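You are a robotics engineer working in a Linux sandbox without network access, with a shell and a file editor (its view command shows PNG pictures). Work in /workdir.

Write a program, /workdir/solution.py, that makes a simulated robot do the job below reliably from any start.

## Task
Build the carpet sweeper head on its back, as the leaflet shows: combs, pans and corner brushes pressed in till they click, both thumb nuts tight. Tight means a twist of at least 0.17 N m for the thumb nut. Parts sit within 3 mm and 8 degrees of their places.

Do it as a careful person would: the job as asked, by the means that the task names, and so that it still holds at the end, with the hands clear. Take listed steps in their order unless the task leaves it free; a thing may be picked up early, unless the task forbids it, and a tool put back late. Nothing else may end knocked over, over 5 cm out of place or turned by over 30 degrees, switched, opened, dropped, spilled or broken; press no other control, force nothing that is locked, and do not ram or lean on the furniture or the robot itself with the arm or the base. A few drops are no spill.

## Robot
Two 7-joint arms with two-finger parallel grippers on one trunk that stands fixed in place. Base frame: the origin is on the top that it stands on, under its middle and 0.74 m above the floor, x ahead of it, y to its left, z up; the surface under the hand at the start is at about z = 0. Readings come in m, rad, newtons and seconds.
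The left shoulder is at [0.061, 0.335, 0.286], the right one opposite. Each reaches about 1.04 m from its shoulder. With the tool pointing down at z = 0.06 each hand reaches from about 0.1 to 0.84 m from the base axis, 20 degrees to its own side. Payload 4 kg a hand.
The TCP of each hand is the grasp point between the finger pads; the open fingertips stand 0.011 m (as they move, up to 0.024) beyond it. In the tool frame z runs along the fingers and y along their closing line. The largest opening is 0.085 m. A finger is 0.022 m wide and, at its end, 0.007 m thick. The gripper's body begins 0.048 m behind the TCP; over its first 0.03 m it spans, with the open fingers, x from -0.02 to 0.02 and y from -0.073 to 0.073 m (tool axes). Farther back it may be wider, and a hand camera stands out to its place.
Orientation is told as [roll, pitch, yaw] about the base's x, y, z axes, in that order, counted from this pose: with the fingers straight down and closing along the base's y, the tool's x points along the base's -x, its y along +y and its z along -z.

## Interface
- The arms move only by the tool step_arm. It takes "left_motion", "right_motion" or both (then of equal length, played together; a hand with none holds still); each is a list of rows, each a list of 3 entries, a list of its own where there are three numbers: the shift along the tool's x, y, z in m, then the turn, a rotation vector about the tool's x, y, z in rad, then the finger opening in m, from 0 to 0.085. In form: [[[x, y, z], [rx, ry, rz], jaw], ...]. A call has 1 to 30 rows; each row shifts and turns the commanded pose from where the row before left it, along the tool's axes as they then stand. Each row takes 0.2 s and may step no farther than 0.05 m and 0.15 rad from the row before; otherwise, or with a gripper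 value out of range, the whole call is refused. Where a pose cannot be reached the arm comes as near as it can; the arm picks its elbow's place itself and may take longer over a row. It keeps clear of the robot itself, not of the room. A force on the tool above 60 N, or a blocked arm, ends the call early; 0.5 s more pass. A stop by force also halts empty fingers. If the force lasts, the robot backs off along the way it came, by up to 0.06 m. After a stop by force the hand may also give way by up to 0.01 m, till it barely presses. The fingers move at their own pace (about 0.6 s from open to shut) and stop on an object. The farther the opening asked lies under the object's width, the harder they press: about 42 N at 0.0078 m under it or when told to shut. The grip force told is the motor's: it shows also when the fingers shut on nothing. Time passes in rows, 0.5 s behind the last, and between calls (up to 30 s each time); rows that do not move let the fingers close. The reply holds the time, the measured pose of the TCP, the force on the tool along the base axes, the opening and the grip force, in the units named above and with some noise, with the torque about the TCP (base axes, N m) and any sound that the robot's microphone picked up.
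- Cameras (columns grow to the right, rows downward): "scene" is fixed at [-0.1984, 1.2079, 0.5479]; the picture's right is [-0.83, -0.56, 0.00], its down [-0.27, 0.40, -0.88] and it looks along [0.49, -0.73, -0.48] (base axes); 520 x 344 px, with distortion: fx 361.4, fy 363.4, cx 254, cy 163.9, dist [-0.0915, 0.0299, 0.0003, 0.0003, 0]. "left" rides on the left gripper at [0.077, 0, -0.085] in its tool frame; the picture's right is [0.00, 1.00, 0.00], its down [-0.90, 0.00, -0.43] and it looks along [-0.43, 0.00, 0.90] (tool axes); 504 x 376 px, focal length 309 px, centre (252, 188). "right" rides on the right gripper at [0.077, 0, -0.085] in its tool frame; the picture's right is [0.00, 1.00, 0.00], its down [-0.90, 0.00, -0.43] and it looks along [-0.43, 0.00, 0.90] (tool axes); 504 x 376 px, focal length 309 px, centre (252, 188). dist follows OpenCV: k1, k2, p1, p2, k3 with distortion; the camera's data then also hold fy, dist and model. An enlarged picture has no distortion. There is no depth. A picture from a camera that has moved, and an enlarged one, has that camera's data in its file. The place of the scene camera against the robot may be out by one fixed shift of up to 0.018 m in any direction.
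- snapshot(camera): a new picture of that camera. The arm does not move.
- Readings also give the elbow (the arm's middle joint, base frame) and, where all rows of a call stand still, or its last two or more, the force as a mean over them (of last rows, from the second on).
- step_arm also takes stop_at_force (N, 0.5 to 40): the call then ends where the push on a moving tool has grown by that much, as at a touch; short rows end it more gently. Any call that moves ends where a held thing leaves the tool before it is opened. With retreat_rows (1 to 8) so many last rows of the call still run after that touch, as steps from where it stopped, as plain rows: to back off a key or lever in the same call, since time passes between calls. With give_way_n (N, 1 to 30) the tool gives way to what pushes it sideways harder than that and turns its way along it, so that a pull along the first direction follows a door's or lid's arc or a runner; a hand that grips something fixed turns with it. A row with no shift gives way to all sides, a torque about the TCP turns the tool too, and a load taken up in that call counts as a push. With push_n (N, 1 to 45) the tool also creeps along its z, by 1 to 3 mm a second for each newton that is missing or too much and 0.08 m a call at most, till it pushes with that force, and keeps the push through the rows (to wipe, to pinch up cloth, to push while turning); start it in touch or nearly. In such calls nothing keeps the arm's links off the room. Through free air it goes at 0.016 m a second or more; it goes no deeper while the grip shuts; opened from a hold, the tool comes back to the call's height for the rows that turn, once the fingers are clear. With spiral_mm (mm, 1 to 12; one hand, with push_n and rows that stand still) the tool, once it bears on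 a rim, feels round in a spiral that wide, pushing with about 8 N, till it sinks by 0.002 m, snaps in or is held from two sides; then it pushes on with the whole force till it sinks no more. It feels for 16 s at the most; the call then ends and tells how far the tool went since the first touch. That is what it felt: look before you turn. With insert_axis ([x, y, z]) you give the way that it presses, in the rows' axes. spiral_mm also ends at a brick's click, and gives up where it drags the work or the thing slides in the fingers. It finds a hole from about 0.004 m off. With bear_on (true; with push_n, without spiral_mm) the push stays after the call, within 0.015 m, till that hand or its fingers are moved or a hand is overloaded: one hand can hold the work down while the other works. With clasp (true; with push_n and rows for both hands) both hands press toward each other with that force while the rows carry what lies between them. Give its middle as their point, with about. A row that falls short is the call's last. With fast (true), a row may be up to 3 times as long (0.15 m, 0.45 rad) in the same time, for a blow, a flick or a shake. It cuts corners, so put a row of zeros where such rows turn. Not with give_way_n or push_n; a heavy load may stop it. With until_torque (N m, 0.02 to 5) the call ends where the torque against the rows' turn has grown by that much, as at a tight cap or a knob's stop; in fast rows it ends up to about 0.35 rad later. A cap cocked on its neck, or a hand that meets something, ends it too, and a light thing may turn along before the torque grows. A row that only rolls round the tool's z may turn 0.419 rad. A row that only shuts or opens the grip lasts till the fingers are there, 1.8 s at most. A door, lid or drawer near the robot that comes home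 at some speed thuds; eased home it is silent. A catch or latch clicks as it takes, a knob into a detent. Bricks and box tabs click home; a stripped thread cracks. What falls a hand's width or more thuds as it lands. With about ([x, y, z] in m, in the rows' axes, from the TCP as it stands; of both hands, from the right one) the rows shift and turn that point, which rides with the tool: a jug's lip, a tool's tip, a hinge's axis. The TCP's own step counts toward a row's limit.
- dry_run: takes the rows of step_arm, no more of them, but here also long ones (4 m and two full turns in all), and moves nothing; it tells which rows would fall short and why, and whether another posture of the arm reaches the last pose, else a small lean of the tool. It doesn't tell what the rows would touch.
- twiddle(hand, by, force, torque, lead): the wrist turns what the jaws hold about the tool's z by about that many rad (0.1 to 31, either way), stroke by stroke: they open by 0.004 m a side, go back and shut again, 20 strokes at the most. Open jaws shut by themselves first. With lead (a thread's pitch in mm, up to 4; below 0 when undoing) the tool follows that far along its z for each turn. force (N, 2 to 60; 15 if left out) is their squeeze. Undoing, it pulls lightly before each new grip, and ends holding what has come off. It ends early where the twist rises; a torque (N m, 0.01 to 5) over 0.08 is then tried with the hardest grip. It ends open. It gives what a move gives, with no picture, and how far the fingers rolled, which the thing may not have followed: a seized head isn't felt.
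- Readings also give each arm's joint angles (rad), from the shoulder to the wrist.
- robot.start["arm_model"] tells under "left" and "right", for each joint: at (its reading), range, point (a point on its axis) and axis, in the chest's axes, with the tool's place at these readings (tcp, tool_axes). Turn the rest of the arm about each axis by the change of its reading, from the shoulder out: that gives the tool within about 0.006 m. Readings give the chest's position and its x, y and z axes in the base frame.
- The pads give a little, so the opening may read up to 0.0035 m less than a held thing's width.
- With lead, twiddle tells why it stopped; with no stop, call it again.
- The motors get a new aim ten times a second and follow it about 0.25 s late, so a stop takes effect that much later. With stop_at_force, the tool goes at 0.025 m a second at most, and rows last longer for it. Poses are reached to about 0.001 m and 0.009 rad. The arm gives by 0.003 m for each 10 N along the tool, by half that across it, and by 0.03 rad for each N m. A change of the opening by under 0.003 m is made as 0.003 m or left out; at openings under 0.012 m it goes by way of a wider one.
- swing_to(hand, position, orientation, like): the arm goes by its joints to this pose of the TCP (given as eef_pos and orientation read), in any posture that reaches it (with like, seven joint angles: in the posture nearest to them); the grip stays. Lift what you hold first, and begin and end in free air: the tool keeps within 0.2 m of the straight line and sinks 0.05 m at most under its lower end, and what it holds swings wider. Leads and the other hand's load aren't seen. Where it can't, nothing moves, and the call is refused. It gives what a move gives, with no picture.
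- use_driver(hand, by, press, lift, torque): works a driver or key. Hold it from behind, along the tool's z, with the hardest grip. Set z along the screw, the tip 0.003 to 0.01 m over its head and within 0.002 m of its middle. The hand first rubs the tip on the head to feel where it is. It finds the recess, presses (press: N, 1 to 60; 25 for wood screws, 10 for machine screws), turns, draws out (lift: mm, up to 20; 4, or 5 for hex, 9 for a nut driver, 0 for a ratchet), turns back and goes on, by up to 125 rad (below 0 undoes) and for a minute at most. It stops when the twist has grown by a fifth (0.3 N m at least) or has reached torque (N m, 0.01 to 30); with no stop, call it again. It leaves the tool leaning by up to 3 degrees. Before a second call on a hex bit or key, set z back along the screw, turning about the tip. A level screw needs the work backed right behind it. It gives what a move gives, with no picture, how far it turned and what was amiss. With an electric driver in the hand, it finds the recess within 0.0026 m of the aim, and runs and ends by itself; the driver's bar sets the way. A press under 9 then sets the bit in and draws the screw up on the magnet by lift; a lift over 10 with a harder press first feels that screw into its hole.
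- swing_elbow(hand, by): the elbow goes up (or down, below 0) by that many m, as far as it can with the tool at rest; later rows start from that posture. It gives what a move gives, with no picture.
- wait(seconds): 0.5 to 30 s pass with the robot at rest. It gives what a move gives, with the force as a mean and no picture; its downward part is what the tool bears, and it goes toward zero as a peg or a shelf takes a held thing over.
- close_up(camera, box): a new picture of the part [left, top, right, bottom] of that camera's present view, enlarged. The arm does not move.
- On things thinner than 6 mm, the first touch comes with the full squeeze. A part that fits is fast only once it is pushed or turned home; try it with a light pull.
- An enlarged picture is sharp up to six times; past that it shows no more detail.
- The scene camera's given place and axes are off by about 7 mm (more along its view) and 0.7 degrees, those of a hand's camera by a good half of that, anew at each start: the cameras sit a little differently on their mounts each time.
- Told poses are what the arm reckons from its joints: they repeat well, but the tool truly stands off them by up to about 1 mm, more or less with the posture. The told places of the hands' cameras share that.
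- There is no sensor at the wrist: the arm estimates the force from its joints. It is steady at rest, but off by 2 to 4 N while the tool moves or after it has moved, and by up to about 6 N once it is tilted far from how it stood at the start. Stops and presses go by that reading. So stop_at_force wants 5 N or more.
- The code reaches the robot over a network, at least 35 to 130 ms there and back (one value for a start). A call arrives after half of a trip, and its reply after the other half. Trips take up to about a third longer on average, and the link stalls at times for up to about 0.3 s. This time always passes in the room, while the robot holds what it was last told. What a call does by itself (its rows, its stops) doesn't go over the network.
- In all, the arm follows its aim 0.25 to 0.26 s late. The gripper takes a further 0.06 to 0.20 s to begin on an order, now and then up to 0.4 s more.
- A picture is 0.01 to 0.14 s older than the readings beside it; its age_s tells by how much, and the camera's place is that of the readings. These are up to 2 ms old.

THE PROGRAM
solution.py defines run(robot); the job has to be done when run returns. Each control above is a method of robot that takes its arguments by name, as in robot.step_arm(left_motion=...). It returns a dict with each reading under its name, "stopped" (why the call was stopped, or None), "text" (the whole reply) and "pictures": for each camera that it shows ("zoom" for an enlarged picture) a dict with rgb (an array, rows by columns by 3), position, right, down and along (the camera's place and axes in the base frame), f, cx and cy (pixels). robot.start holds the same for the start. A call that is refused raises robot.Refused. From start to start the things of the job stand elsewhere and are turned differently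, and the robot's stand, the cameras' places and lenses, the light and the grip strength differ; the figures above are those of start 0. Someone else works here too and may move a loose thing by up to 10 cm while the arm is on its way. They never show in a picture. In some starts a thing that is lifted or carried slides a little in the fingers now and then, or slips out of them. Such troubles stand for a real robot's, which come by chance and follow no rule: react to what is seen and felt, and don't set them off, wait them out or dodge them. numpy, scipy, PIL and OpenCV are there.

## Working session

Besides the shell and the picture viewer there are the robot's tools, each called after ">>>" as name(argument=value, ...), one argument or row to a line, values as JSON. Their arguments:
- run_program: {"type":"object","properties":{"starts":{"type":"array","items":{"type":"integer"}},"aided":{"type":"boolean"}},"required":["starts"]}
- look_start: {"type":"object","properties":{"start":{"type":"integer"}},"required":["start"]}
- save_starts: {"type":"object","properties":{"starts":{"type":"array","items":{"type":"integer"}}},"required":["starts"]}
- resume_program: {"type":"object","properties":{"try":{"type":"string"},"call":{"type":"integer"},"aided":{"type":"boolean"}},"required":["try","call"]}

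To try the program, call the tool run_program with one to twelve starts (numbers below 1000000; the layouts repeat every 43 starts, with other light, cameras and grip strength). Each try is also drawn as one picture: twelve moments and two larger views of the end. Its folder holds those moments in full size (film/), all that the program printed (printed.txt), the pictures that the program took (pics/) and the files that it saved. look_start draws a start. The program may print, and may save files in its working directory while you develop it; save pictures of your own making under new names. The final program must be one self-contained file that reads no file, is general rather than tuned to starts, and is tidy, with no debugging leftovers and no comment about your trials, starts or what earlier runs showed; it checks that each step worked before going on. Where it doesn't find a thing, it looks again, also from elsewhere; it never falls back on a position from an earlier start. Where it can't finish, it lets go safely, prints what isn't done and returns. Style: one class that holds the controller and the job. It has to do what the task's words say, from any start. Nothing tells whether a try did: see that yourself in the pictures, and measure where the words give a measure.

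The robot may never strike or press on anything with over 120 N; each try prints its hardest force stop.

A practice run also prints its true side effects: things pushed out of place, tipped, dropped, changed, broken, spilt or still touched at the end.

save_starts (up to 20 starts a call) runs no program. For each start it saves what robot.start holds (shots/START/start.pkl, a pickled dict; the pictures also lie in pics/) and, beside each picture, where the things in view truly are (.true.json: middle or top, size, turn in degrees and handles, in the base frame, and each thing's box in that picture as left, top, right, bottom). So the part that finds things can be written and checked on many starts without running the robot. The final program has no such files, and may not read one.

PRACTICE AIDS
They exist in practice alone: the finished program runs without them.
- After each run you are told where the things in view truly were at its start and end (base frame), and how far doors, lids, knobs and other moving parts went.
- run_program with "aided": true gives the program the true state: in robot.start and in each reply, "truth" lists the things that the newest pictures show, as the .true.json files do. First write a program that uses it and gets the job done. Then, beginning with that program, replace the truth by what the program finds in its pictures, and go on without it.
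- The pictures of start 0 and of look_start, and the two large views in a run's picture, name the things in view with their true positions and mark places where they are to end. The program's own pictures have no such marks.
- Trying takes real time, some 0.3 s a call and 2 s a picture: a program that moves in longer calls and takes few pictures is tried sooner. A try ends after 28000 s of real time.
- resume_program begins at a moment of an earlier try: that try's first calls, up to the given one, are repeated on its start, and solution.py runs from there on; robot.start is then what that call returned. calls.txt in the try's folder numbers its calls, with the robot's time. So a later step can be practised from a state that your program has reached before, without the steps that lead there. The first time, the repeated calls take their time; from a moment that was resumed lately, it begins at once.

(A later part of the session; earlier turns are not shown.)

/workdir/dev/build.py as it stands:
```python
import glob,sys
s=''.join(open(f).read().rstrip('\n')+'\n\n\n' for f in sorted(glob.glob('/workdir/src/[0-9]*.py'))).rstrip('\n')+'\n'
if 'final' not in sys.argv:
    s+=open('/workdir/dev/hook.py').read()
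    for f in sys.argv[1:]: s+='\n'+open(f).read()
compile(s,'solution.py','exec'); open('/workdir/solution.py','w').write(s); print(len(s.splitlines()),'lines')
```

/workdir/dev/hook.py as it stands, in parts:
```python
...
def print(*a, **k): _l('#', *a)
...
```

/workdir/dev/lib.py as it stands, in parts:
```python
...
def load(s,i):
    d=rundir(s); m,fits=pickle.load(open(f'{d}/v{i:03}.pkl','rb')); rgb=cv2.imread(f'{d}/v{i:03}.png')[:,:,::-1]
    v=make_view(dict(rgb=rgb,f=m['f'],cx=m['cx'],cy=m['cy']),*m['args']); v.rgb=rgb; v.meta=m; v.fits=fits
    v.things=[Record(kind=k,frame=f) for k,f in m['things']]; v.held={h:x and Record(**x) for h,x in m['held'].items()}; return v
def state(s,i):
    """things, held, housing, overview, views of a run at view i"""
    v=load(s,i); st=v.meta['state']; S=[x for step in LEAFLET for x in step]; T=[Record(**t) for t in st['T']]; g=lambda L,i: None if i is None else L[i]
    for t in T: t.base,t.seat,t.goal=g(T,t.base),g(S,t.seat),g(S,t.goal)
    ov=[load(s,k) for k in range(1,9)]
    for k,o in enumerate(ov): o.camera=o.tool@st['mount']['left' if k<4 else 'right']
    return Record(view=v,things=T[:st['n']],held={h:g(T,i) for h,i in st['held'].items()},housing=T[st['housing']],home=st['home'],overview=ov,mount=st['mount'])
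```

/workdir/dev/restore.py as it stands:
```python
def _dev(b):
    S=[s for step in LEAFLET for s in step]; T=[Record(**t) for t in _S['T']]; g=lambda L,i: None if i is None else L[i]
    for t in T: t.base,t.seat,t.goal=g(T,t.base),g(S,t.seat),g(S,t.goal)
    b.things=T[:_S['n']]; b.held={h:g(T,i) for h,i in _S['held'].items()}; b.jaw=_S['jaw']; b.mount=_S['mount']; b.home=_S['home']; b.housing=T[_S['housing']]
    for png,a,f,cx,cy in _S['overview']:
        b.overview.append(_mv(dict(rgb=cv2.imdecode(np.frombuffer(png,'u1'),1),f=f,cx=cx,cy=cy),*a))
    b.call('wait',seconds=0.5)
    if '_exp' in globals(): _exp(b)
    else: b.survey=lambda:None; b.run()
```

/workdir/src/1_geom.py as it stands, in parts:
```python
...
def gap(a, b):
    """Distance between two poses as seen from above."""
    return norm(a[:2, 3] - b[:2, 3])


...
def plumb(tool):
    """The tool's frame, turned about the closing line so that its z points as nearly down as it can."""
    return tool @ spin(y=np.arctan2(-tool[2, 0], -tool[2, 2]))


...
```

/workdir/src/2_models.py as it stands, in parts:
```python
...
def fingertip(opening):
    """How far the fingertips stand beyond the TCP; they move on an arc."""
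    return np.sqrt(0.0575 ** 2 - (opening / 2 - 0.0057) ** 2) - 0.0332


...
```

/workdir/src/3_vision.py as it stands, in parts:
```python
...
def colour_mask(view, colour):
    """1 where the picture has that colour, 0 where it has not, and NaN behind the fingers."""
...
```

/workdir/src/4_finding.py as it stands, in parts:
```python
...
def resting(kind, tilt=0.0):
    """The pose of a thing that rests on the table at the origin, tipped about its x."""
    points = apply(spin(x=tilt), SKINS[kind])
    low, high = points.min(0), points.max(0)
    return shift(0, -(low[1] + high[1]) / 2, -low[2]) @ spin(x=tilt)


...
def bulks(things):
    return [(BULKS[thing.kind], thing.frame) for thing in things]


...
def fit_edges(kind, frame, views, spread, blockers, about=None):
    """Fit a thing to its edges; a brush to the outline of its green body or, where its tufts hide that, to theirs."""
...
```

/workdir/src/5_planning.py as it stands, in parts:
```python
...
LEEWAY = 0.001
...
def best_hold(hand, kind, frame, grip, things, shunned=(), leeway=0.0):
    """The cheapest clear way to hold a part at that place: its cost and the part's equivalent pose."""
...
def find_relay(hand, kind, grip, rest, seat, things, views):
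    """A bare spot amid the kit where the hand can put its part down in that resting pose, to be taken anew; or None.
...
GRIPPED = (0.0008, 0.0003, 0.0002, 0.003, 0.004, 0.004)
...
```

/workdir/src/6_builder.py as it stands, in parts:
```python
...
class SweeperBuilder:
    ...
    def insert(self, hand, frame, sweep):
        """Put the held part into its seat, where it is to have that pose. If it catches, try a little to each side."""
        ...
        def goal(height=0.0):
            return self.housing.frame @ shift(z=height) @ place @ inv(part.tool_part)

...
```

```bash
cd /workdir; sed -n 370,740p src/6_builder.py
```

```text
    def plan(self, part, seat):
        """How to take a part: so that it can go straight to its seat, or else in the easiest way."""
        kind, others, place = part.kind, self.placed(part), self.housing.frame @ seat.place
        plans = [best_grip(kind, [part.frame, place], others, self.shunned, ways=SEATING[kind])]
        for hand in HANDS if plans[0].cost > 8 else ():
            plans.append(best_grip(kind, [part.frame], others, self.shunned, [hand]))
            plans[-1].cost += 8 + min(5, best_grip(kind, [place], others, self.shunned, [OTHER[hand]], SEATING[kind]).cost)
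        return min(plans, key=lambda plan: plan.cost)

    def fetch(self, seats):
        """Pick up the part that is easiest to bring to one of these seats."""
        parts = self.loose(seats[0].kind)
        parts = [part for part in parts if part.propped] or parts
        plans = [[self.plan(part, seat) for seat in seats] for part in parts]
        costs = np.array([[min(plan.cost, 99) for plan in row] for row in plans])
        i, j = min(zip(*linear_sum_assignment(costs)), key=lambda pair: costs[pair])
        if plans[i][j].cost == np.inf:
            self.lose(parts[i], "is out of reach")
        hand, parts[i].goal = plans[i][j].hand, seats[j]
        self.take(parts[i], plans[i][j])
        self.go(hand, shift(z=0.03) @ self.tool(hand), pace=0.2)

    def take(self, part, plan):
        """Come in on a resting part, looking at it twice on the way, and grip it."""
        hand, grip = plan.hand, plan.grip
        part_tool = inv(part.frame) @ plan.frames[0] @ grip.tool

        def locate(view):
            for thing in filter(None, (part.base, part)):
                self.track(view, thing)
            return part.frame @ part_tool

        self.shunned.append(part.frame @ part_tool)
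        tool = locate(self.look_from(hand, reachable(hand, part.frame @ part_tool @ shift(z=-0.115))))
        if (crowding(tool, grip.width, grip.slack, self.placed(part), LEEWAY) == np.inf
                or not self.in_reach(hand, [tool @ shift(z=-0.04), tool])):
            raise Trouble(f"the {part.kind} can't be gripped that way")
        self.stand_off(hand, grip, tool)
        tool = locate(self.look(hand))
        tumbled = part.kind not in ("wheel", "roller") and (part.propped or part.frame[2, 2] < 0.9)
        self.grip(hand, part, grip, tool)
        part.regrip = tumbled or grip.cost >= 2
        self.shunned.pop()

    def stand_off(self, hand, grip, tool):
        self.jaw[hand] = max(NARROWEST, grip.width + 2 * grip.slack)
        self.go(hand, tool @ shift(z=-0.04), pace=0.6, rest=2)

    def grip(self, hand, part, grip, tool):
        """Move in from the stand-off, shut the fingers on the part and measure how it lies between them."""
        self.settle(hand, tool @ shift(z=-0.04), 0.0008)
        if self.feel(hand, tool):
            raise Trouble(f"the fingers met something at the {part.kind}")
        self.settle(hand, tool)
        self.set_jaw(hand, 0)
        if abs(self.opening(hand) - grip.width) > min(0.004, 0.6 * grip.width):
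            raise Trouble(f"the fingers did not shut on the {part.kind}")
        view = self.look(hand)
        miss = inv(view.tool) @ tool
        expected = view.tool @ pose(miss[:3, 3] * (1, 0, 1), turn_of(miss) * (0, 1, 0)) @ inv(tool) @ part.frame
        blockers = self.blockers(view, part)
        frame, share = fit_edges(part.kind, expected, [view], TUMBLED if part.propped else GRIPPED, blockers, plumb(view.tool))
        if share < 0.25:
            raise Trouble(f"the {part.kind} is not seen between the fingers")
        self.things, self.held[hand] = [thing for thing in self.things if thing is not part], part
        part.tool_part, part.width, part.slack = inv(view.tool) @ frame, grip.width, grip.slack
        part.tracing, part.base = trace(BULKS[part.kind], frame, view, blockers), None
        part.regrip = part.propped = False

    def present_grip(self, hand):
        part = self.held[hand]
        return Record(tool=inv(part.tool_part), width=part.width, slack=part.slack)

    def give_up_hold(self, hand, frame):
        part, self.held[hand] = self.held[hand], None
        self.relocate(self.add(part), frame)

    def let_go(self, hand, frame):
        """Open the fingers a little and draw them back from the part, which rests at that pose."""
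        part = self.held[hand]
        self.give_up_hold(hand, frame)
        self.set_jaw(hand, max(NARROWEST, part.width + 2 * part.slack))
        self.back_off(hand)

    def deliver(self, hand):
        """Take the held part to its seat or, if this grip can't, a stage nearer."""
        part, grip, things = self.held[hand], self.present_grip(hand), self.placed()
        place = self.housing.frame @ part.goal.place
        self.park(OTHER[hand])
        if not part.regrip:
            if part.kind == "nut":
                frame, sweep = screwing_arc(hand, place, grip, things)
            else:
                frame, sweep = best_hold(hand, part.kind, place, grip, things, self.shunned, LEEWAY)[1], 0
            if frame is not None:
                return self.insert(hand, frame, sweep)
        spot = find_relay(hand, part.kind, grip, resting(part.kind), place, things, self.overview)
        meeting = self.plan_meeting(hand, place) if spot is None else None
        if meeting:
            return self.hand_over(hand, meeting)
        if spot is None and part.kind in HALFWAY:
            spot = find_relay(hand, part.kind, grip, HALFWAY[part.kind], place, things, self.overview)
        if spot is None:
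            part.regrip = False
            raise Trouble(f"there is no way to bring the {part.kind} to its seat")
        return self.set_down(hand, spot)

    def set_down(self, hand, frame):
        part = self.held[hand]
        goal = frame @ inv(part.tool_part)
        self.travel(hand, self.aloft(hand, goal))
        if not self.feel(hand, shift(z=0.01) @ goal):
            self.settle(hand, shift(z=0.01) @ goal, 0.001)
            self.touch_down(hand, 0.014)
        self.let_go(hand, laid_flat(part.kind, frame))

    def plan_meeting(self, giver, place):
        """Where the other hand can take the held part in the air, by a grip that can seat it or stand it upright."""
        kind, given = self.held[giver].kind, self.present_grip(giver)
        ranked = sorted(SEATING[kind], key=lambda grip: grip.cost + min(
            best_hold(OTHER[giver], kind, place, grip, self.placed())[0], 23 + 3 * grip.tool[2, 2]))
        return next(filter(None, (find_meeting(giver, given, kind, grip, self.placed(), self.shunned) for grip in ranked[:12])), None)

    def hand_over(self, giver, meeting):
        taker, part, given, grip = OTHER[giver], self.held[giver], self.present_grip(giver), meeting.grip
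        self.shunned.append(meeting.taker)
        self.travel(giver, meeting.giver)
        self.travel(taker, meeting.taker @ shift(z=-0.11))
        view = self.look(taker)
        part.frame = self.tool(giver) @ part.tool_part
        part.frame, share = fit_edges(part.kind, part.frame, [view], PASSED, self.blockers(view, part), self.tool(giver))
        if share < 0.45:
            raise Trouble(f"the {taker} hand does not see the {part.kind}")
        tool = part.frame @ given.tool @ inv(meeting.giver) @ meeting.taker
        self.stand_off(taker, grip, tool)
        self.grip(taker, part, grip, tool)
        self.held[giver] = None
        self.shunned.pop()
        self.set_jaw(giver, max(NARROWEST, given.width + 2 * given.slack))
        self.back_off(giver)
        self.back_off(giver, 0.06, pace=1)

    def drag(self, plan):
        """Slide the housing over the table, and look where it has come to stand."""
        hand, housing = plan.hand, self.housing
        self.take(housing, plan)
        try:
            self.go(hand, plan.goal @ inv(upright(housing.frame)) @ self.tool(hand), pace=0.05, rest=2, stop_at_force=25)
        finally:
            if self.held[hand]:
                self.let_go(hand, upright(self.tool(hand) @ housing.tool_part))
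        self.track(self.look_at(housing.frame[:3, 3], 0.4), housing)

    def make_room(self, seats):
        """Drag the housing a little if that brings these seats within better reach. Tells whether it did."""
        plan = find_room(self.housing, self.home, seats, self.placed(self.housing), self.shunned)
        if plan:
            self.drag(plan)
        return plan is not None

    def bring_home(self):
        """Drag the housing back if the work has taken it far from where it stood."""
        if self.housing.lost:
            self.find_again(self.housing)
        for _ in range(3):
            miss = inv(self.home) @ self.housing.frame
            if norm(miss[:2, 3]) < 0.035 and norm(turn_of(miss)) < 0.35:
                return
            plans = (drag_plan(self.housing, self.home @ pose(rest * miss[:3, 3], rest * turn_of(miss)),
                               self.placed(self.housing), self.shunned) for rest in (0, 0.3, 0.6))
            plan = next(filter(None, plans), None)
            if plan:
                self.drag(plan)
        raise Trouble("the housing is not back in its place")

    # ------------------------------------------------------------ seating parts

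    def overlook(self, hand, tool):
        """A free pose a little over that one from which the camera sees the most of the housing."""
        points = apply(self.housing.frame, SHAPES["housing"].points[::8])
        poses = [shift(x, y, z) @ tool for x, y, z in product((0, -0.04, 0.04), (0, -0.04, 0.04), (0.07, 0.04))]
        poses.sort(key=lambda over: gap(over, tool) + 0.01 * strain(hand, over) - in_sight(over, points))
        return next((over for over in poses if strain(hand, over) < np.inf and self.room(hand, over) > 0.012), tool)

    def take_aim(self, hand, entry):
        """Find the housing from above, come down to the entry pose, and measure part and housing in one picture."""
        self.travel(hand, self.overlook(hand, self.aloft(hand, entry())))
        view = self.look(hand)
        self.check_hold(hand, view)
        self.track(view, self.housing)
        self.go(hand, self.aloft(hand, entry()), entry(), pace=0.4, rest=1)
        self.settle(hand, entry(), 0.001)
        view = self.look(hand)
        self.check_hold(hand, view)
        frame, share = fit_edges("housing", self.housing.frame, [view], STAYED, self.blockers(view, self.housing))
        if share < 0.35:
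            raise Trouble("the housing is not where it just was")
        self.relocate(self.housing, frame)

    def insert(self, hand, frame, sweep):
        """Put the held part into its seat, where it is to have that pose. If it catches, try a little to each side."""
        part, place = self.held[hand], inv(self.housing.frame) @ frame
        entry = ENTRIES[part.kind][0]

        def goal(height=0.0):
            return self.housing.frame @ shift(z=height) @ place @ inv(part.tool_part)

        self.shunned.append(goal())
        self.sounds = ""
        for probe in PROBES:
            self.take_aim(hand, lambda: goal(entry))
            if not self.in_reach(hand, [goal()]):
                raise Trouble(f"the {hand} hand does not reach the seat of the {part.kind}")
            if self.lower(hand, pose(plumb(goal())[:3, :2] @ probe) @ goal(), sweep):
                break
        else:
            part.regrip = True
            raise Trouble(f"the {part.kind} does not go into its seat")
        self.shunned.pop()
        if part.kind == "nut":
            self.tighten(hand)
        part.base, part.seat = self.housing, part.goal
        self.let_go(hand, self.housing.frame @ part.seat.place)
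        if part.kind in LAID_IN:
            self.confirm(hand, part)

    def lower(self, hand, seated, sweep):
        """Lower the held part towards the tool pose at which it is seated. Tells whether it went in."""
        kind = self.held[hand].kind

        def height():
            return self.tool(hand)[2, 3] - seated[2, 3]

        for k, stage in enumerate(ENTRIES[kind]):
            if k and self.feel(hand, shift(z=stage) @ seated):
                return False
            self.settle(hand, shift(z=stage) @ seated)
        unloaded = self.touch_down(hand, height() + 0.005)
        if kind in LAID_IN:
            return abs(height()) < 0.0023
        if kind == "nut":
            return 0 < height() < 0.0105 and self.start_thread(hand, sweep, seated[2, 3] + 0.0072)
        return (height() < 0.0065 and self.press(hand, unloaded)) or self.clicked()

    def clicked(self):
        return "snap" in self.sounds or "click" in self.sounds

    def press(self, hand, unloaded):
        """Press harder and harder until the part clicks home. Tells whether it did."""
        for push in PUSHES:
            clicked = self.clicked()
            self.bear(hand, push, unloaded)
            if clicked:
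                break
        self.bear(hand, 2, unloaded)
        return self.clicked()

    def wrist_room(self, hand):
        """How far the wrist can still turn clockwise with a stroke to spare."""
        return WRIST_ROOM - SIDE[hand] * self.state[f"{hand}_joint angles"][6]

    def start_thread(self, hand, sweep, highest):
        """Turn the nut under a light push without letting go. If it stays too high, turn it back and say so."""
        start = self.tool(hand)
        angles = np.arange(0, max(min(sweep, self.wrist_room(hand)), 0.3), 0.14)
        arc = [start @ self.held[hand].tool_part @ spin(z=-angle) @ inv(self.held[hand].tool_part) for angle in angles]
        self.move(hand, *arc[1:], rest=2, push_n=4)
        if self.tool(hand)[2, 3] < highest:
            return True
        self.move(hand, *arc[::-1], rest=1)
        return False

    def tighten(self, hand):
        """Run the nut down, and twist it tight. The fingertips keep off the guard, where they would rub."""
        nut = self.held[hand]
        lowest = nut.goal.place[2, 3] + fingertip(nut.width) + 0.001
        for _ in range(8):
            self.set_jaw(hand, nut.width + 2 * nut.slack)
            self.move(hand, shift(z=max(0, lowest + 0.003 - self.tool(hand)[2, 3])) @ self.tool(hand), rest=1)
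            if self.call("twiddle", hand=hand, by=31, force=15, torque=SNUG, lead=PITCH_MM):
                tool = self.tool(hand)
                self.settle(hand, shift(z=lowest + 0.0035 - tool[2, 3]) @ tool @ spin(z=min(0, self.wrist_room(hand))), 0.0003)
                if self.twist(hand) and self.tool(hand)[2, 3] > lowest:
                    return
        self.let_go(hand, self.housing.frame @ nut.goal.place)
        self.lose(nut, "did not come tight")

    def twist(self, hand):
        """Grip the nut and turn it under a push, so that the housing stays. Tells whether it bore the torque."""
        self.set_jaw(hand, 0)
        unloaded = self.force(hand)
        self.bear(hand, 10, unloaded)
        stopped = self.move(hand, self.tool(hand) @ spin(z=0.85), pace=0.2, push_n=10, until_torque=TIGHT)
        self.bear(hand, 1, unloaded)
        return "torque" in (stopped or "")

    def confirm(self, hand, part):
        """Look whether a part that was only laid in lies in its seat."""
        self.jaw[hand] = OPEN
        self.back_off(hand, 0.06, pace=1)
        view = self.look(hand)
        self.track(view, self.housing)
        frame, share = fit_edges(part.kind, part.frame, [view], ON_BASE, self.blockers(view, part), part.frame)
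        miss = inv(part.frame) @ frame
        if share < 0.3 or norm(miss[:3, 3]) > 0.003 or norm(turn_of(miss)) > 0.12:
            self.lose(part, "does not lie in its seat")

    # ------------------------------------------------------------ the job

    def fill_a_seat(self, step):
        """Work on until one more seat of this step is filled."""
        seats = self.vacant(step)
        for _ in range(12):
            if len(self.vacant(step)) < max(len(seats), 1) or not seats:
                return
            needed = [self.housing] + [part.base or part for part in self.loose(seats[0].kind)]
            lost = [thing for thing in needed if thing.lost]
            holding = [hand for hand in HANDS if self.held[hand]]
            if lost:
                self.find_again(lost[0])
            elif holding:
                self.deliver(holding[0])
            elif any(part.propped for part in self.loose(seats[0].kind)) or not self.make_room(seats):
                self.fetch(seats)
        raise Trouble(f"the {seats[0].kind} gets no nearer to its seat")

    def put_down(self, hand):
        """Put down what a hand may still hold."""
        if self.held[hand]:
            self.feel(hand, shift(z=-self.tool(hand)[2, 3]) @ self.tool(hand))
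            self.let_go(hand, self.tool(hand) @ self.held[hand].tool_part)

    def persist(self, tries, action, *arguments):
        """Do something, and after each trouble withdraw and begin again. Tells whether it got done."""
        for count in range(tries):
            try:
                if count:
                    self.withdraw()
                action(*arguments)
                return True
            except Trouble as trouble:
                print(f"Trouble: {trouble}.")
        return False

    def run(self):
        going = self.persist(3, self.survey)
        for step in LEAFLET:
            while going and self.vacant(step):
                going = self.persist(7, self.fill_a_seat, step)
        for hand in HANDS:
            self.persist(5, self.put_down, hand)
        if self.home is not None:
            self.persist(3, self.bring_home)
        for hand in HANDS:
            self.persist(5, self.park, hand)
        undone = [f"{len(self.vacant(step))} x {step[0].kind}" for step in LEAFLET if self.vacant(step)]
        print(f"Not done: {', '.join(undone)}." if undone else "The sweeper head is built.")


def run(robot):
    SweeperBuilder(robot).run()
```

```bash
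cd /workdir; ls runs; cat dev/trs.py; cat dev/hook.py; cat dev/x_log.py; cat dev/x_drop.py; cat dev/slim.sh; cat dev/tr.sh
```

```text
016_start0
016_start1
016_start10
016_start11
016_start13
016_start2
016_start21
016_start3
016_start38
016_start6
016_start8
016_start9
018_start0
018_start1
018_start10
018_start11
018_start13
018_start2
018_start21
018_start3
018_start38
018_start6
018_start8
018_start9
019_start0
019_start10
019_start11
019_start13
019_start2
019_start21
020_start0
022_start0
023_start0
import sys,re,glob
# trs.py RUNNO [starts] : compact story of each start
for d in sorted(glob.glob(f'/workdir/runs/{sys.argv[1]}_start*')):
    if len(sys.argv)>2 and d.split('start')[1] not in sys.argv[2:]: continue
    print('==',d.split('/')[-1]); o='';v=c=0; last=None; n=0
    for l in open(d+'/log.txt'):
        m=re.match(r'c(\d+)( view (\d+))?',l)
        if m: c=m[1]; v=m[3] or v; continue
        l=l.strip()
        if l.startswith('# INJ'): print(o[:420]) if o else 0; w=l.split(); o=f'{w[2]} {w[3]} v{v}:'; last=None
        elif 'was dropped' in l: pass
        elif l.startswith(('# FOUND','# NOTFOUND')):
            m=re.match(r'# (\w+) \w+ (\S+) (\w+) zrow \[(.*?)\] (.*)',l); e=re.findall(r'-?[\d.]+',m[5])
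            s=f" {'F' if m[1]=='FOUND' else 'NOTF'}[{m[2]} {m[3]} {float(m[4].split()[2]):.2f}"+(f" e{max(abs(float(x)) for x in e[:3]):.0f} z{float(e[3])*1e3:.0f}]" if e else ' ?]')
            if n<2: o+=s
        elif l.startswith('# Trouble') or l.startswith(('# GIVEUP','Traceback','# Not done')):
            s=l[2:].replace('Trouble: ','').replace('the ','').rstrip('.')
            n=n+1 if s==last else 0; last=s
            o+=f' | v{v} c{c} {s}' if not n else '+'
        elif l.startswith('#    lower'): w=l.split(); o+=' ok' if w[3]=='True' else f' miss{l.split()[-1].rstrip("]")}'; n=0
    print(o[:900])


# ================= dev hook
import sys as _sys, pickle as _pk, time as _tm, traceback as _tb, io as _io
_log = open('log.txt', 'w'); _out = _sys.stdout; _print = print; _N = [0, 0]; _B = [None]
np.set_printoptions(precision=2, suppress=True, linewidth=220)
def _l(*a): _print(*a, file=_log, flush=True)
def print(*a, **k): _l('#', *a)
def _who():
    f = _sys._getframe(2); n = []
    while f and f.f_code.co_name not in ('run', '_run'): n.append(f.f_code.co_name); f = f.f_back
    return '/'.join([x for x in n[::-1] if x not in ('call', 'move', 'go', 'ask', 'persist', 'fill_a_seat', 'fetch', 'deliver', 'look', 'look_from', 'fit_edges', 'measure', '<genexpr>')][-3:])
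class _Robot:
    def __init__(s, r): s._r = r; s.start = r.start; s.Refused = r.Refused
    def __getattr__(s, name):
        def f(**k):
            t0 = _tm.time(); r = getattr(s._r, name)(**k); _N[0] += 1
            if 'time' in r and 'left_eef_pos' in r:
                h = k.get('hand') or ('left' if 'left_motion' in k else 'right')
                extra = [x for x in r['text'].split('\n') if not x.startswith(('left', 'right', 'chest', 'time', 'truth')) and x]
                known = ('eef_pos', 'orientation', 'ft_force', 'mean force', 'torque', 'opening', 'grip_force', 'joint angles', 'elbow', "z of")
                extra += [x for x in r['text'].split('\n') if x.startswith(('left', 'right')) and not x.split(':')[0].endswith(known)]
                _l(f"c{_N[0]} t{r['time']:.0f} {h[0]} {_who()} n{len(k.get(h + '_motion', []))}", np.round(np.array(r[h + '_eef_pos']) * 1e3, 1), 'F', r.get(h + '_mean force', r[h + '_ft_force']),
                   f"o{r[h + '_opening'] * 1e3:.1f} g{r[h + '_grip_force']:.0f}", ' | '.join(extra)[:330])
            elif name == 'dry_run' and 'fall short' in r['text']: _l(f'c{_N[0]} dry', _who(), r['text'][:260])
            s.truth = r.get('truth')
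            return r
        return f
def _state(b):
    S = [s for step in LEAFLET for s in step]; T = b.things + [x for x in b.held.values() if x]; ix = lambda L, x: None if x is None else [i for i, y in enumerate(L) if y is x][0]
    if b.housing is None or not any(t is b.housing for t in T): return None
    return dict(T=[dict(vars(t), base=ix(T, t.base), seat=ix(S, t.seat), goal=ix(S, getattr(t, 'goal', None))) for t in T], n=len(b.things), held={h: ix(T, x) for h, x in b.held.items()},
                jaw=dict(b.jaw), mount=dict(b.mount), home=b.home, housing=ix(T, b.housing))
_lower = SweeperBuilder.lower
def _lw(b, hand, seated, sweep):
    r = _lower(b, hand, seated, sweep); print('   lower', b.held[hand].kind, r, np.round((b.tool(hand) - seated)[:3, 3] * 1e3, 1)); return r
SweeperBuilder.lower = _lw
_mv = make_view
def make_view(picture, *a):
    v = _mv(picture, *a); v.rgb = picture['rgb']; _N[1] += 1; v.id = _N[1]; v.fits = []; b = _B[0]; _flush()
    v.meta = dict(who=_who(), call=_N[0], args=a, f=picture['f'], cx=picture['cx'], cy=picture['cy'], truth=getattr(b.robot, 'truth', None),
                  things=[(t.kind, t.frame.copy()) for t in b.things], held={h: x and dict(kind=x.kind, tool_part=x.tool_part, width=x.width) for h, x in b.held.items()},
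                  state=_state(b))
    _B[1:] = [v]; _l(f'c{_N[0]} view {v.id}', v.meta['who']); return v
def _flush():
    for v in _B[1:]:
        cv2.imwrite(f'v{v.id:03}.png', v.rgb[:, :, ::-1]); _pk.dump((v.meta, v.fits), open(f'v{v.id:03}.pkl', 'wb'))
_al = align
def align(shape, frame, views, spread, about=None, blockers=(), mask=None):
    f, q = _al(shape, frame, views, spread, about, blockers, mask); w = _who(); view = views[0]
    if not any(x in w for x in ('fit_blob', 'sightings', 'refined', 'strays')):
        kind = ([k for k, s in SHAPES.items() if s is shape] + ['?'])[0]; A = pose(frame[:3, 3]) if about is None else about; d = inv(A) @ f @ inv(frame) @ A
        _l(f"   fit {kind}{'' if mask is None or kind == 'brush' else ' mask'} q{q:.2f}", np.round(d[:3, 3] * 1e3, 1), np.round(np.degrees(turn_of(d)), 1))
        if (mask is None or kind == 'brush') and kind != '?': view.fits.append((kind, f, q, edge_model(shape, f, view, f, [view.hand, *blockers], False)[0].astype(np.float32)))
    return f, q
def run(robot):
    b = _B[0] = SweeperBuilder(_Robot(robot)); t0 = _tm.time()
    try:
        if '_dev' in globals(): _dev(b)
        else: b.run()
    except Exception: _l(_tb.format_exc()); _print(_tb.format_exc()[-400:])
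    _flush(); _l('END', round(_tm.time() - t0), 'cpu', round(_tm.process_time()))
    _print(''.join([x for x in open('log.txt') if x.startswith('#') and not x.startswith('#   ')][-6:])[-420:], 'real', round(_tm.time() - t0))
# dev: log the searches against the truth (aided run)
_NAME={'comb':'brush comb','pan':'dust pan','guard':'wheel guard','nut':'thumb nut','brush':'corner brush','wheel':'sweeper wheel','roller':'brush roller','housing':'sweeper housing','rack':'rack','cradle':'cradle'}
_TR=[]
_look=SweeperBuilder.look
def _lk(b,hand):
    v=_look(b,hand); _TR.append(b.robot.truth or []); return v
SweeperBuilder.look=_lk
def _mid(t): return apply(t.frame,(BULKS[t.kind].low+BULKS[t.kind].high)/2)
def _true(b,thing,since):
    known=[_mid(t) for t in b.placed(thing) if t.kind==thing.kind]
    c=[t for L in _TR[since:] for t in L if t['name']==_NAME[thing.kind] and all(norm(np.array(t['centre'])-k)>.012 for k in known)]
    return min(c,key=lambda t:norm(np.array(t['centre'])-_mid(thing)),default=None)
_ex=SweeperBuilder.examine
def _exa(b,kind,point):
    o=_ex(b,kind,point); print('   EXAM',kind,'views',_N[1]-2,np.round(point*1e3),'->',np.round(_mid(o)*1e3),f'q{o.quality:.2f}'); return o
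SweeperBuilder.examine=_exa
_fa=SweeperBuilder.find_again
def _find(b,thing):
    n=len(_TR); v0=_N[1]+1; ok=False
    try: _fa(b,thing); ok=True
    finally:
        t=_true(b,thing,n)
        print('FOUND' if ok else 'NOTFOUND',thing.kind,f'v{v0}-{_N[1]}','prop' if thing.propped else thing.base.kind if thing.base else 'table','zrow',np.round(thing.frame[2,:3],2),
              t and (np.round((_mid(thing)-t['centre'])*1e3).tolist(),t['centre'][2],t.get('tilt')))
SweeperBuilder.find_again=_find
# dev: drop parts on purpose to practise the recovery (aided run; build with x_log.py). _RATES: kind -> chance; _LIFT: share of drops in the lift
_RATES=globals().get('_RATES',{}); _LIFT=globals().get('_LIFT',.6)
_dl=SweeperBuilder.deliver
def _deliver(b,hand):
    part=b.held[hand]
    if not getattr(part,'dropped',0):
        part.dropped=1
        if b.rng.random()<_RATES.get(part.kind,.5):
            b.park(OTHER[hand]); u=b.rng.random(); tool=b.tool(hand)
            fr=best_hold(hand,part.kind,b.housing.frame@part.goal.place,b.present_grip(hand),b.placed())[1]
            path=None if fr is None or u<_LIFT else b.clear_path(hand,b.aloft(hand,shift(z=.07)@fr@inv(part.tool_part)))
            if path is None:
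                top=b.aloft(hand,tool); rows=b.rows(hand,[shift(z=b.rng.random()*(top[2,3]-tool[2,3]))@tool]); k=len(rows)-1; mode='lift'
            else:
                rows=b.rows(hand,path); k=int(b.rng.uniform(0,1)*len(rows)); rows=rows[:k+2]; mode=f'way{k}/{len(path)}'
            b.jaw[hand]=min(OPEN,max(.016,part.width+.012))
            for r in rows[k:]: r[2]=b.jaw[hand]
            rows+=[[[0,0,0],[0,0,0],b.jaw[hand]]]*3; b.held[hand]=None
            for i in range(0,len(rows),30): b.call('step_arm',**{f'{hand}_motion':rows[i:i+30]})
            b.held[hand]=part; b.give_up_hold(hand,b.tool(hand)@part.tool_part); print('INJ',part.kind,mode,np.round(part.frame[:3,3]*1e3)); b.lose(part,'was dropped')
    return _dl(b,hand)
SweeperBuilder.deliver=_deliver
def _dev(b):
    b.rng=np.random.default_rng(int(abs(b.state['left_eef_pos'][0])*1e5)+globals().get('_SEED',0))
    if not b.persist(3,b.survey): return
    for step in LEAFLET:
        while b.vacant(step):
            if not b.persist(7,b.fill_a_seat,step):
                print('GIVEUP',step[0].kind)
                part=[x for x in b.held.values() if x]
                for hand in HANDS: b.persist(3,b.put_down,hand)
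                part=(part or sorted(b.loose(step[0].kind),key=lambda p:(not p.lost,not p.propped,not getattr(p,'dropped',0))))[0]
                part.seat=b.vacant(step)[0]; b.persist(2,b.withdraw)
                if b.housing.lost or step[0].kind=='guard': return
    b.survey=lambda:None; b.run()
#!/bin/bash
rm -rf /workdir/runs/*/pics; du -sh /workdir/runs
#!/bin/bash
# tr.sh RUNNO [maxlines] : troubles of each start, repeats folded
for d in runs/$1_start*; do echo "== ${d#runs/}"; awk '/^c[0-9]/{c=$1} /view [0-9]/{v=$3} /^# (Trouble|DROP|Not done|INJ|FOUND|NOTFOUND|GIVEUP)|Traceback/{s=$0; sub(/^# (Trouble: )?/,"",s); if(s==last){n++}else{if(n)print "     x" n+1; n=0; print c,"v" v,s}; last=s} END{if(n)print "     x" n+1}' $d/log.txt | head -${2:-12} | cut -c1-170; done
```

```bash
cd /workdir; python3 dev/trs.py 019 11 | tail -60; cat dev/lib.py; cat dev/resume.py; cat dev/ed.py
```

```text
== 019_start11
 ok ok ok ok ok ok ok ok ok ok ok ok ok ok miss0.9 miss1.2 miss1.4 miss1.2 miss miss1.5 | v105 c656 brush does not go into its seat | v105 c657 there is no way to bring brush to its seat+++++ | v105 c668 Not done: 4 x brush
import glob,pickle,time,sys,os
for _f in sorted(glob.glob('/workdir/src/[0-9]*.py')): exec(compile(open(_f).read(),_f,'exec')) if _f[13]<'6' else None
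np.set_printoptions(precision=2,suppress=True,linewidth=200)
def oldview(f,mount=NOMINAL_MOUNT):
    p,tr=pickle.load(open(f,'rb')); T=np.eye(4); T[:3,3],T[:3,:3]=p['tool']
    v=make_view(p,T,mount,0.085); v.truth=tr; v.rgb=p['rgb']; return v
def draw(im,view,shape,T,col=(0,255,255),k=1,blockers=None):
    px=edge_model(shape,T,view,T,[view.hand] if blockers is None else blockers,False)[0]
    for q in np.round((px+.5)*k-.5).astype(int): im[q[1],q[0]]=col
def canvas(view,k=1): return cv2.resize(np.ascontiguousarray(view.rgb[:,:,::-1]),None,fx=k,fy=k,interpolation=cv2.INTER_CUBIC)
def mont(ims,cols,out='/workdir/v/a.png'):
    ims=list(ims)
    while len(ims)%cols: ims.append(ims[0]*0)
    cv2.imwrite(out,np.vstack([np.hstack(ims[i:i+cols]) for i in range(0,len(ims),cols)]))
def calview(s,h,i):
    v=oldview(f'/workdir/runs/007_start{s}/s_{h}{i}.pkl'); T0=v.tool; v.camera=NOMINAL_MOUNT
    T,q=align(OPEN_PADS,np.eye(4),v,[.004]*3+[.007]*3,about=NOMINAL_MOUNT,blockers=[]); v.camera=T0@inv(T)@NOMINAL_MOUNT; return v
def rundir(s): return sorted(glob.glob(f'/workdir/runs/*_start{s}'))[-1] if '_' not in str(s) else f'/workdir/runs/{s}'
def load(s,i):
    d=rundir(s); m,fits=pickle.load(open(f'{d}/v{i:03}.pkl','rb')); rgb=cv2.imread(f'{d}/v{i:03}.png')[:,:,::-1]
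    v=make_view(dict(rgb=rgb,f=m['f'],cx=m['cx'],cy=m['cy']),*m['args']); v.rgb=rgb; v.meta=m; v.fits=fits
    v.things=[Record(kind=k,frame=f) for k,f in m['things']]; v.held={h:x and Record(**x) for h,x in m['held'].items()}; return v
def state(s,i):
    """things, held, housing, overview, views of a run at view i"""
    v=load(s,i); st=v.meta['state']; S=[x for step in LEAFLET for x in step]; T=[Record(**t) for t in st['T']]; g=lambda L,i: None if i is None else L[i]
    for t in T: t.base,t.seat,t.goal=g(T,t.base),g(S,t.seat),g(S,t.goal)
    ov=[load(s,k) for k in range(1,9)]
    for k,o in enumerate(ov): o.camera=o.tool@st['mount']['left' if k<4 else 'right']
    return Record(view=v,things=T[:st['n']],held={h:g(T,i) for h,i in st['held'].items()},housing=T[st['housing']],home=st['home'],overview=ov,mount=st['mount'])
"""resume.py RUN VIEW [script.py] : build solution.py that restores the builder's state of that view and runs _exp(b) (or goes on with the job)."""
import sys,pickle,base64,subprocess,glob,cv2
sys.path.insert(0,'/workdir/dev'); from lib import rundir
d=rundir(sys.argv[1]); i=int(sys.argv[2]); L=lambda k:pickle.load(open(f'{d}/v{k:03}.pkl','rb'))[0]
m=L(i); st=m['state']; st['overview']=[]
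for k in range(1,9):
    o=L(k); st['overview'].append((cv2.imencode('.jpg',cv2.imread(f'{d}/v{k:03}.png')[:,:,::-1],[1,90])[1].tobytes(),(o['args'][0],st['mount']['left' if k<5 else 'right'],o['args'][2]),o['f'],o['cx'],o['cy']))
open('/tmp/_res.py','w').write(f"import base64\n_S=_pk.loads(base64.b64decode({base64.b64encode(pickle.dumps(st))!r}))\n"+open('/workdir/dev/restore.py').read()+(open(sys.argv[3]).read() if len(sys.argv)>3 else ''))
subprocess.run(['python3','/workdir/dev/build.py','/tmp/_res.py']); print('try',d,'call',m['call'])
def sub(f,*pairs):
    import glob
    f=glob.glob(f'/workdir/src/{f}_*.py')[0] if isinstance(f,int) else f
    s=open(f).read()
    for a,b in zip(pairs[::2],pairs[1::2]):
        if isinstance(a,tuple):
            i=s.index(a[0]); j=s.index(a[1],i) if a[1] else len(s); s=s[:i]+b+s[j:]
        else:
            assert a in s,a; s=s.replace(a,b)
    open(f,'w').write(s)
```

```bash
cd /workdir; rm -rf runs/016_* runs/018_* runs/020_* runs/022_* runs/023_*; cat > /tmp/t1.py <<'E'
import sys; sys.path.insert(0,'/workdir/dev')
from lib import *
s=state('019_start11',105)
hand=[h for h,x in s.held.items() if x][0]; part=s.held[hand]
grip=Record(tool=inv(part.tool_part),width=part.width,slack=part.slack)
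things=[t for t in s.things if not t.lost]
place=s.housing.frame@part.goal.place
print(hand,part.tool_part[:3,3]*1e3, fingertip(part.width)*1e3)
t=time.time()
print('hold',best_hold(hand,'brush',place,grip,things,(),LEEWAY)[0])
spot=find_relay(hand,'brush',grip,resting('brush'),place,things,s.overview); print(spot,time.time()-t)
for i in range(90,106):
    st=state('019_start11',i); p=[x for x in st.held.values() if x]
    if p: print(i,st.view.meta['who'],p[0].kind,p[0].tool_part[:3,3]*1e3, best_hold(hand,p[0].kind,st.housing.frame@p[0].goal.place,Record(tool=inv(p[0].tool_part),width=p[0].width,slack=p[0].slack),[t for t in st.things if not t.lost],(),LEEWAY)[0])
E
OMP_NUM_THREADS=1 python3 /tmp/t1.py; grep -n "view 9[0-9]" runs/019_start11/log.txt | head -3
```

```text
left [-0.11  0.15 22.35] 23.712300955065942
hold inf
[[-0.07  1.    0.    0.11]
 [-1.   -0.07  0.   -0.08]
 [ 0.    0.    1.    0.  ]
 [ 0.    0.    0.    1.  ]] 3.258308172225952
90 insert/take_aim/_lk nut [ 0.59 -0.02 26.36] inf
94 insert/take_aim/_lk brush [-0.36 -0.06 26.5 ] 2.1808009153856257e-05
95 insert/take_aim/_lk brush [-0.36  0.11 22.74] inf
96 insert/take_aim/_lk brush [-0.26  0.16 22.64] inf
97 insert/take_aim/_lk brush [-0.23  0.15 22.6 ] inf
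98 insert/take_aim/_lk brush [-0.19  0.16 22.54] inf
99 insert/take_aim/_lk brush [-0.2   0.17 22.52] inf
100 insert/take_aim/_lk brush [-0.16  0.17 22.48] inf
101 insert/take_aim/_lk brush [-0.19  0.15 22.47] inf
102 insert/take_aim/_lk brush [-0.16  0.16 22.45] inf
103 insert/take_aim/_lk brush [-0.15  0.16 22.42] inf
104 insert/take_aim/_lk brush [-0.13  0.17 22.41] inf
105 insert/take_aim/_lk brush [-0.11  0.15 22.35] inf
730:c515 view 90 insert/take_aim/_lk
748:c533 view 91 take/_lk
754:c536 view 92 take/_lk
```

```bash
cd /workdir; python3 dev/trs.py 019 0 | cut -c1-1200; grep -n -A8 "view 14[0-3] " runs/019_start0/log.txt | cut -c1-200 | head -70; grep -h "fit brush" runs/019_*/log.txt | awk '{print $3}' | sort | uniq -c | tr '\n' ' '
```

```text
== 019_start0
 ok ok ok ok ok ok ok ok ok ok ok ok ok | v93 c533 housing is not in its place F[v94-96 table 1.00 e0 z30] ok | v100 c566 brush is not in its place F[v101-104 table 1.00 e1 z10] | v107 c600 brush slipped out of left hand F[v108-111 table 0.00 ?] ok ok ok+ F[v130-133 table -1.00 ?] | v142 c795 brush is not seen between fingers++++ ok
1092:c788 view 140 take/_lk
1093-   fit ? mask q0.99 [ 9.2  5.1 -0.6] [-0.1  0.  -0.1]
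1094-   fit brush q0.79 [ 0.1 -0.6  0. ] [-0. -0.  0.]
1095-   fit ? mask q0.99 [ 9.2  5.2 -0.5] [-0.1  0.  -0.1]
1096-   fit brush q0.79 [ 0.2 -0.7  0. ] [-0.  0.  0.]
1097-c790 t1612 l take/stand_off n5 [431.7 901.5  65.3] F [0.69, 0.56, -0.16] o33.5 g0 
1098:c791 view 141 take/_lk
1099-   fit ? mask q0.90 [-0.4  0.2 -0.5] [-0.  -0.1  0. ]
1100-   fit brush q0.37 [ 0.3 -0.2  0.1] [-0. -0. -0.]
1101-   fit ? mask q0.90 [-0.4  0.2 -0.6] [-0.  -0.1  0. ]
1102-   fit brush q0.37 [ 0.3 -0.2  0.1] [-0. -0. -0.]
1103-c792 t1614 l take/grip/feel n8 [432.  901.8  26.4] F [-0.1, 1.5, 0.6] o33.5 g0 
1104-c793 t1615 l take/grip/settle n2 [431.9 901.9  26.5] F [-0.2, 2.0, 0.9] o33.5 g0 
1105-c794 t1617 l take/grip/set_jaw n2 [431.9 901.9  26.6] F [-0.26, 1.99, 1.11] o27.6 g42 
1106:c795 view 142 take/grip/_lk
1107-   fit brush q0.00 [ 0. -0.  0.] [0. 0. 0.]
1108-# Trouble: the brush is not seen between the fingers.
1109-c796 t1618 l withdraw/set_jaw n2 [431.9 901.9  26.5] F [-0.21, 2.01, 1.01] o34.1 g0 
1110-c797 t1621 l withdraw n4 [431.3 901.9  71.5] F [0.7, -0.6, 1.5] o34.1 g0 
1111-c799 t1623 l take/travel n7 [431.8 902.5 140.9] F [1.7, 0.9, 1.6] o85.2 g0 
1112:c800 view 143 take/_lk
1113-   fit ? mask q0.98 [-0.4  0.7 -0.4] [-0.1  0.   0. ]
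1114-   fit brush q0.62 [ 0.3 -0.7  0. ] [-0. -0.  0.]
1115-   fit ? mask q0.99 [-0.4  0.7 -0.3] [-0.1  0.  -0. ]
1116-   fit brush q0.62 [ 0.3 -0.7  0. ] [-0.  0.  0.]
1117-c802 t1625 l take/stand_off n5 [431.2 901.1  65.9] F [1.01, 1.9, -0.34] o33.5 g0 
1118-c803 view 144 take/_lk
1119-   fit ? mask q0.85 [-0.1  0.1 -0.9] [-0.  -0.1 -0. ]
1120-   fit brush q0.40 [0.1 0.  0. ] [-0. -0. -0.]
      6 q0.00       1 q0.03       1 q0.30       2 q0.37       2 q0.40       1 q0.43       1 q0.44       3 q0.46       1 q0.47       2 q0.48       1 q0.49       3 q0.50       1 q0.53       1 q0.55       4 q0.56       3 q0.57       2 q0.58       1 q0.59       2 q0.60       2 q0.62       1 q0.63       1 q0.68       1 q0.69       1 q0.72       4 q0.75       2 q0.76       2 q0.77       1 q0.78       5 q0.79       1 q0.80       7 q0.81       2 q0.83       2 q0.84       2 q0.85       4 q0.86       6 q0.87       5 q0.88       2 q0.89       4 q0.90       8 q0.91       5 q0.92      17 q0.93      10 q0.94       7 q0.95       2 q0.99       2 q1.00 
```

```bash
cd /workdir; cat > dev/t_green.py <<'E'
import sys; sys.path.insert(0,'/workdir/dev')
from lib import *
def tint(view):
    image=view.image; light=image.max(2)
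    plain = (light - image.min(2) < 0.3 * light) & (light > 0.7 * np.percentile(light, 70))
    grey = np.median(image[plain], axis=0) if plain.sum() > 500 else np.full(3, 140.0)
    return (image/grey).astype(np.float32)
V={'old':lambda e,v:1.5*e/(cv2.dilate(e,np.ones((25,25)))+0.06),
   'd9':lambda e,v:1.5*e/(cv2.dilate(e,np.ones((9,9)))+0.04),
   'd13':lambda e,v:1.5*e/(cv2.dilate(e,np.ones((13,13)))+0.03),
   'rel':lambda e,v:np.minimum(4*e/(cv2.dilate(cv2.blur(v,(3,3)),np.ones((7,7)))+0.04),1.5),
   'mix':lambda e,v:1.5*e/(cv2.dilate(e,np.ones((11,11)))+0.01+0.06*cv2.dilate(v,np.ones((11,11))))}
R={k:[] for k in V}
for d in sorted(glob.glob(f'/workdir/runs/{sys.argv[1]}_start*')):
    for f in sorted(glob.glob(d+'/v*.pkl')):
        m,fits=pickle.load(open(f,'rb'))
        fb=[x for x in fits if x[0]=='brush']
        if not fb or 'grip' not in m['who']: continue
        v=load(d.split('/')[-1],int(f[-7:-4])); fr=fb[-1][1]
        t=tint(v); e=np.maximum(t[...,1]-t[...,[0,2]].max(2),0); nan=np.isnan(colour_mask(v,'red'))
        bl=bulks([x for x in v.things if gap(x.frame,fr)>0.01 and gap(x.frame,fr)<.25]); o=f'{d[-8:]} {f[-8:-4]} z{fr[2,2]:.1f}'
        for k,fn in V.items():
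            v.masks['greenness']=np.where(nan,np.nan,fn(e,t.max(2))).astype(np.float32)
            A=plumb(v.tool); g,q=fit_edges('brush',fr,[v],GRIPPED,bl,A); dd=(inv(A)@g@inv(fr)@A)[:3,3]*1e3
            o+=f' | {k} {q:.2f} {dd[0]:5.2f} {dd[1]:5.2f}'; R[k].append((q,*dd))
        print(o)
for k in V: print(k,np.mean(R[k],0),np.std(R[k],0),np.min(R[k],0)[0])
E
OMP_NUM_THREADS=1 python3 dev/t_green.py 019
```

```text
9_start0 v107 z1.0 | old 0.51  0.00 -0.02 | d9 0.51  0.03 -0.00 | d13 0.51  0.02 -0.00 | rel 0.49 -0.01 -0.15 | mix 0.51  0.01  0.01
9_start0 v114 z1.0 | old 0.68  0.01 -0.00 | d9 0.68  0.03 -0.03 | d13 0.63  0.05 -0.04 | rel 0.63  0.08  0.08 | mix 0.63  0.05 -0.02
9_start0 v119 z1.0 | old 0.56  0.02  0.00 | d9 0.53  0.07  0.02 | d13 0.53  0.05  0.02 | rel 0.56  0.07 -0.02 | mix 0.53  0.05  0.04
9_start0 v124 z1.0 | old 0.69  0.01 -0.01 | d9 0.69  0.02  0.02 | d13 0.69  0.03 -0.00 | rel 0.69  0.04  0.06 | mix 0.69  0.03 -0.03
9_start0 v129 z-0.0 | old 0.60 -0.02 -0.05 | d9 0.60 -0.03 -0.05 | d13 0.60 -0.04 -0.04 | rel 0.60  0.03 -0.06 | mix 0.60 -0.03 -0.04
9_start0 v136 z-1.0 | old 0.47 -0.02 -0.00 | d9 0.46 -0.05 -0.00 | d13 0.46 -0.04  0.00 | rel 0.44 -0.09 -0.01 | mix 0.47 -0.04 -0.02
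9_start0 v139 z-0.0 | old 0.57  0.02  0.02 | d9 0.57  0.01  0.01 | d13 0.57  0.01  0.01 | rel 0.57  0.07  0.01 | mix 0.57  0.02  0.00
9_start0 v142 z1.0 | old 0.00  0.03 -0.01 | d9 0.27  0.17 -0.07 | d13 0.20  0.29 -0.07 | rel 0.42 -0.58  0.12 | mix 0.39  0.25 -0.13
9_start0 v145 z1.0 | old 0.04  0.07 -0.08 | d9 0.47  0.08 -0.02 | d13 0.39  0.11 -0.04 | rel 0.44 -0.10 -0.09 | mix 0.53  0.12 -0.03
9_start0 v148 z1.0 | old 0.00  0.02  0.02 | d9 0.44  0.13  0.04 | d13 0.39  0.15  0.09 | rel 0.31 -2.06  0.00 | mix 0.51  0.13  0.06
9_start0 v151 z1.0 | old 0.00 -0.04  0.03 | d9 0.35 -0.03  0.09 | d13 0.26  0.02  0.08 | rel 0.36 -1.81  0.18 | mix 0.43 -0.02  0.10
9_start0 v154 z1.0 | old 0.00  0.08 -0.11 | d9 0.36 -0.07  0.03 | d13 0.24  0.04 -0.04 | rel 0.50 -1.68  0.04 | mix 0.37 -0.03 -0.02
9_start0 v157 z1.0 | old 0.30  0.03  0.03 | d9 0.54  0.04 -0.03 | d13 0.54  0.05 -0.03 | rel 0.40 -1.70 -0.15 | mix 0.54  0.03 -0.01
_start10 v089 z1.0 | old 0.50 -0.00  0.00 | d9 0.50  0.04 -0.01 | d13 0.50  0.03  0.02 | rel 0.50 -0.06 -0.00 | mix 0.50  0.04  0.01
_start10 v094 z1.0 | old 0.46 -0.01  0.03 | d9 0.46  0.06 -0.01 | d13 0.46  0.03 -0.01 | rel 0.49 -0.02  0.14 | mix 0.46  0.05  0.00
_start10 v099 z1.0 | old 0.58  0.01  0.02 | d9 0.58  0.04  0.04 | d13 0.58  0.07  0.03 | rel 0.63 -0.04  0.05 | mix 0.63  0.04  0.04
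_start10 v104 z1.0 | old 0.53  0.01  0.00 | d9 0.53  0.03 -0.01 | d13 0.53  0.01  0.01 | rel 0.56 -0.03 -0.01 | mix 0.56  0.02 -0.01
_start11 v093 z1.0 | old 0.56 -0.01 -0.01 | d9 0.56 -0.01 -0.02 | d13 0.56 -0.01  0.01 | rel 0.60 -0.19 -0.15 | mix 0.60 -0.01 -0.01
_start13 v105 z1.0 | old 0.54  0.01 -0.06 | d9 0.56  0.01 -0.02 | d13 0.56  0.02 -0.01 | rel 0.54 -0.19 -0.11 | mix 0.56  0.02 -0.02
_start13 v110 z1.0 | old 0.57 -0.00 -0.01 | d9 0.57  0.01 -0.01 | d13 0.57  0.01 -0.01 | rel 0.57  0.04  0.06 | mix 0.57  0.01  0.00
_start13 v115 z1.0 | old 0.58 -0.01  0.05 | d9 0.61  0.10  0.06 | d13 0.61  0.03  0.01 | rel 0.61 -0.03  0.16 | mix 0.61  0.09 -0.00
_start13 v120 z1.0 | old 0.72  0.04 -0.00 | d9 0.72  0.04  0.01 | d13 0.72  0.04  0.01 | rel 0.72  0.05 -0.04 | mix 0.72  0.04 -0.00
9_start2 v092 z1.0 | old 0.44  0.00 -0.00 | d9 0.44  0.03 -0.01 | d13 0.44  0.03 -0.01 | rel 0.44 -0.07  0.00 | mix 0.44  0.04 -0.02
9_start2 v097 z1.0 | old 0.49  0.01  0.02 | d9 0.49  0.02  0.01 | d13 0.49  0.04  0.01 | rel 0.52 -0.10  0.13 | mix 0.49  0.02  0.03
9_start2 v102 z1.0 | old 0.46  0.00  0.01 | d9 0.46  0.07  0.02 | d13 0.46  0.04  0.01 | rel 0.54 -0.02  0.06 | mix 0.48  0.05  0.02
9_start2 v107 z1.0 | old 0.63  0.01 -0.02 | d9 0.63  0.03 -0.02 | d13 0.59  0.02 -0.04 | rel 0.49 -0.20 -0.06 | mix 0.59  0.03 -0.04
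_start21 v098 z1.0 | old 0.53  0.00 -0.04 | d9 0.61  0.06  0.04 | d13 0.61  0.08  0.05 | rel 0.58 -0.17 -0.22 | mix 0.57  0.06  0.01
_start21 v103 z1.0 | old 0.56  0.01 -0.06 | d9 0.60  0.03 -0.01 | d13 0.60 -0.00 -0.00 | rel 0.53 -0.18 -0.19 | mix 0.60  0.00 -0.01
_start21 v108 z1.0 | old 0.48  0.03  0.01 | d9 0.53  0.07 -0.00 | d13 0.53  0.05 -0.03 | rel 0.57 -0.32  0.27 | mix 0.53  0.03 -0.02
_start21 v113 z1.0 | old 0.46  0.02 -0.00 | d9 0.46  0.17  0.00 | d13 0.46  0.02  0.03 | rel 0.52 -0.05  0.09 | mix 0.46  0.09  0.03
old [ 0.45  0.01 -0.01 -0.  ] [0.21 0.02 0.03 0.03] 0.0
d9 [ 0.52  0.04  0.   -0.  ] [0.1  0.05 0.03 0.03] 0.26593763216297683
d13 [ 0.51  0.04  0.   -0.  ] [0.12 0.06 0.04 0.03] 0.2032102184370039
rel [ 0.53 -0.31  0.01 -0.01] [0.09 0.61 0.11 0.04] 0.30600398417424235
mix [ 0.54  0.04 -0.   -0.  ] [0.08 0.06 0.04 0.03] 0.3714098134769801
```

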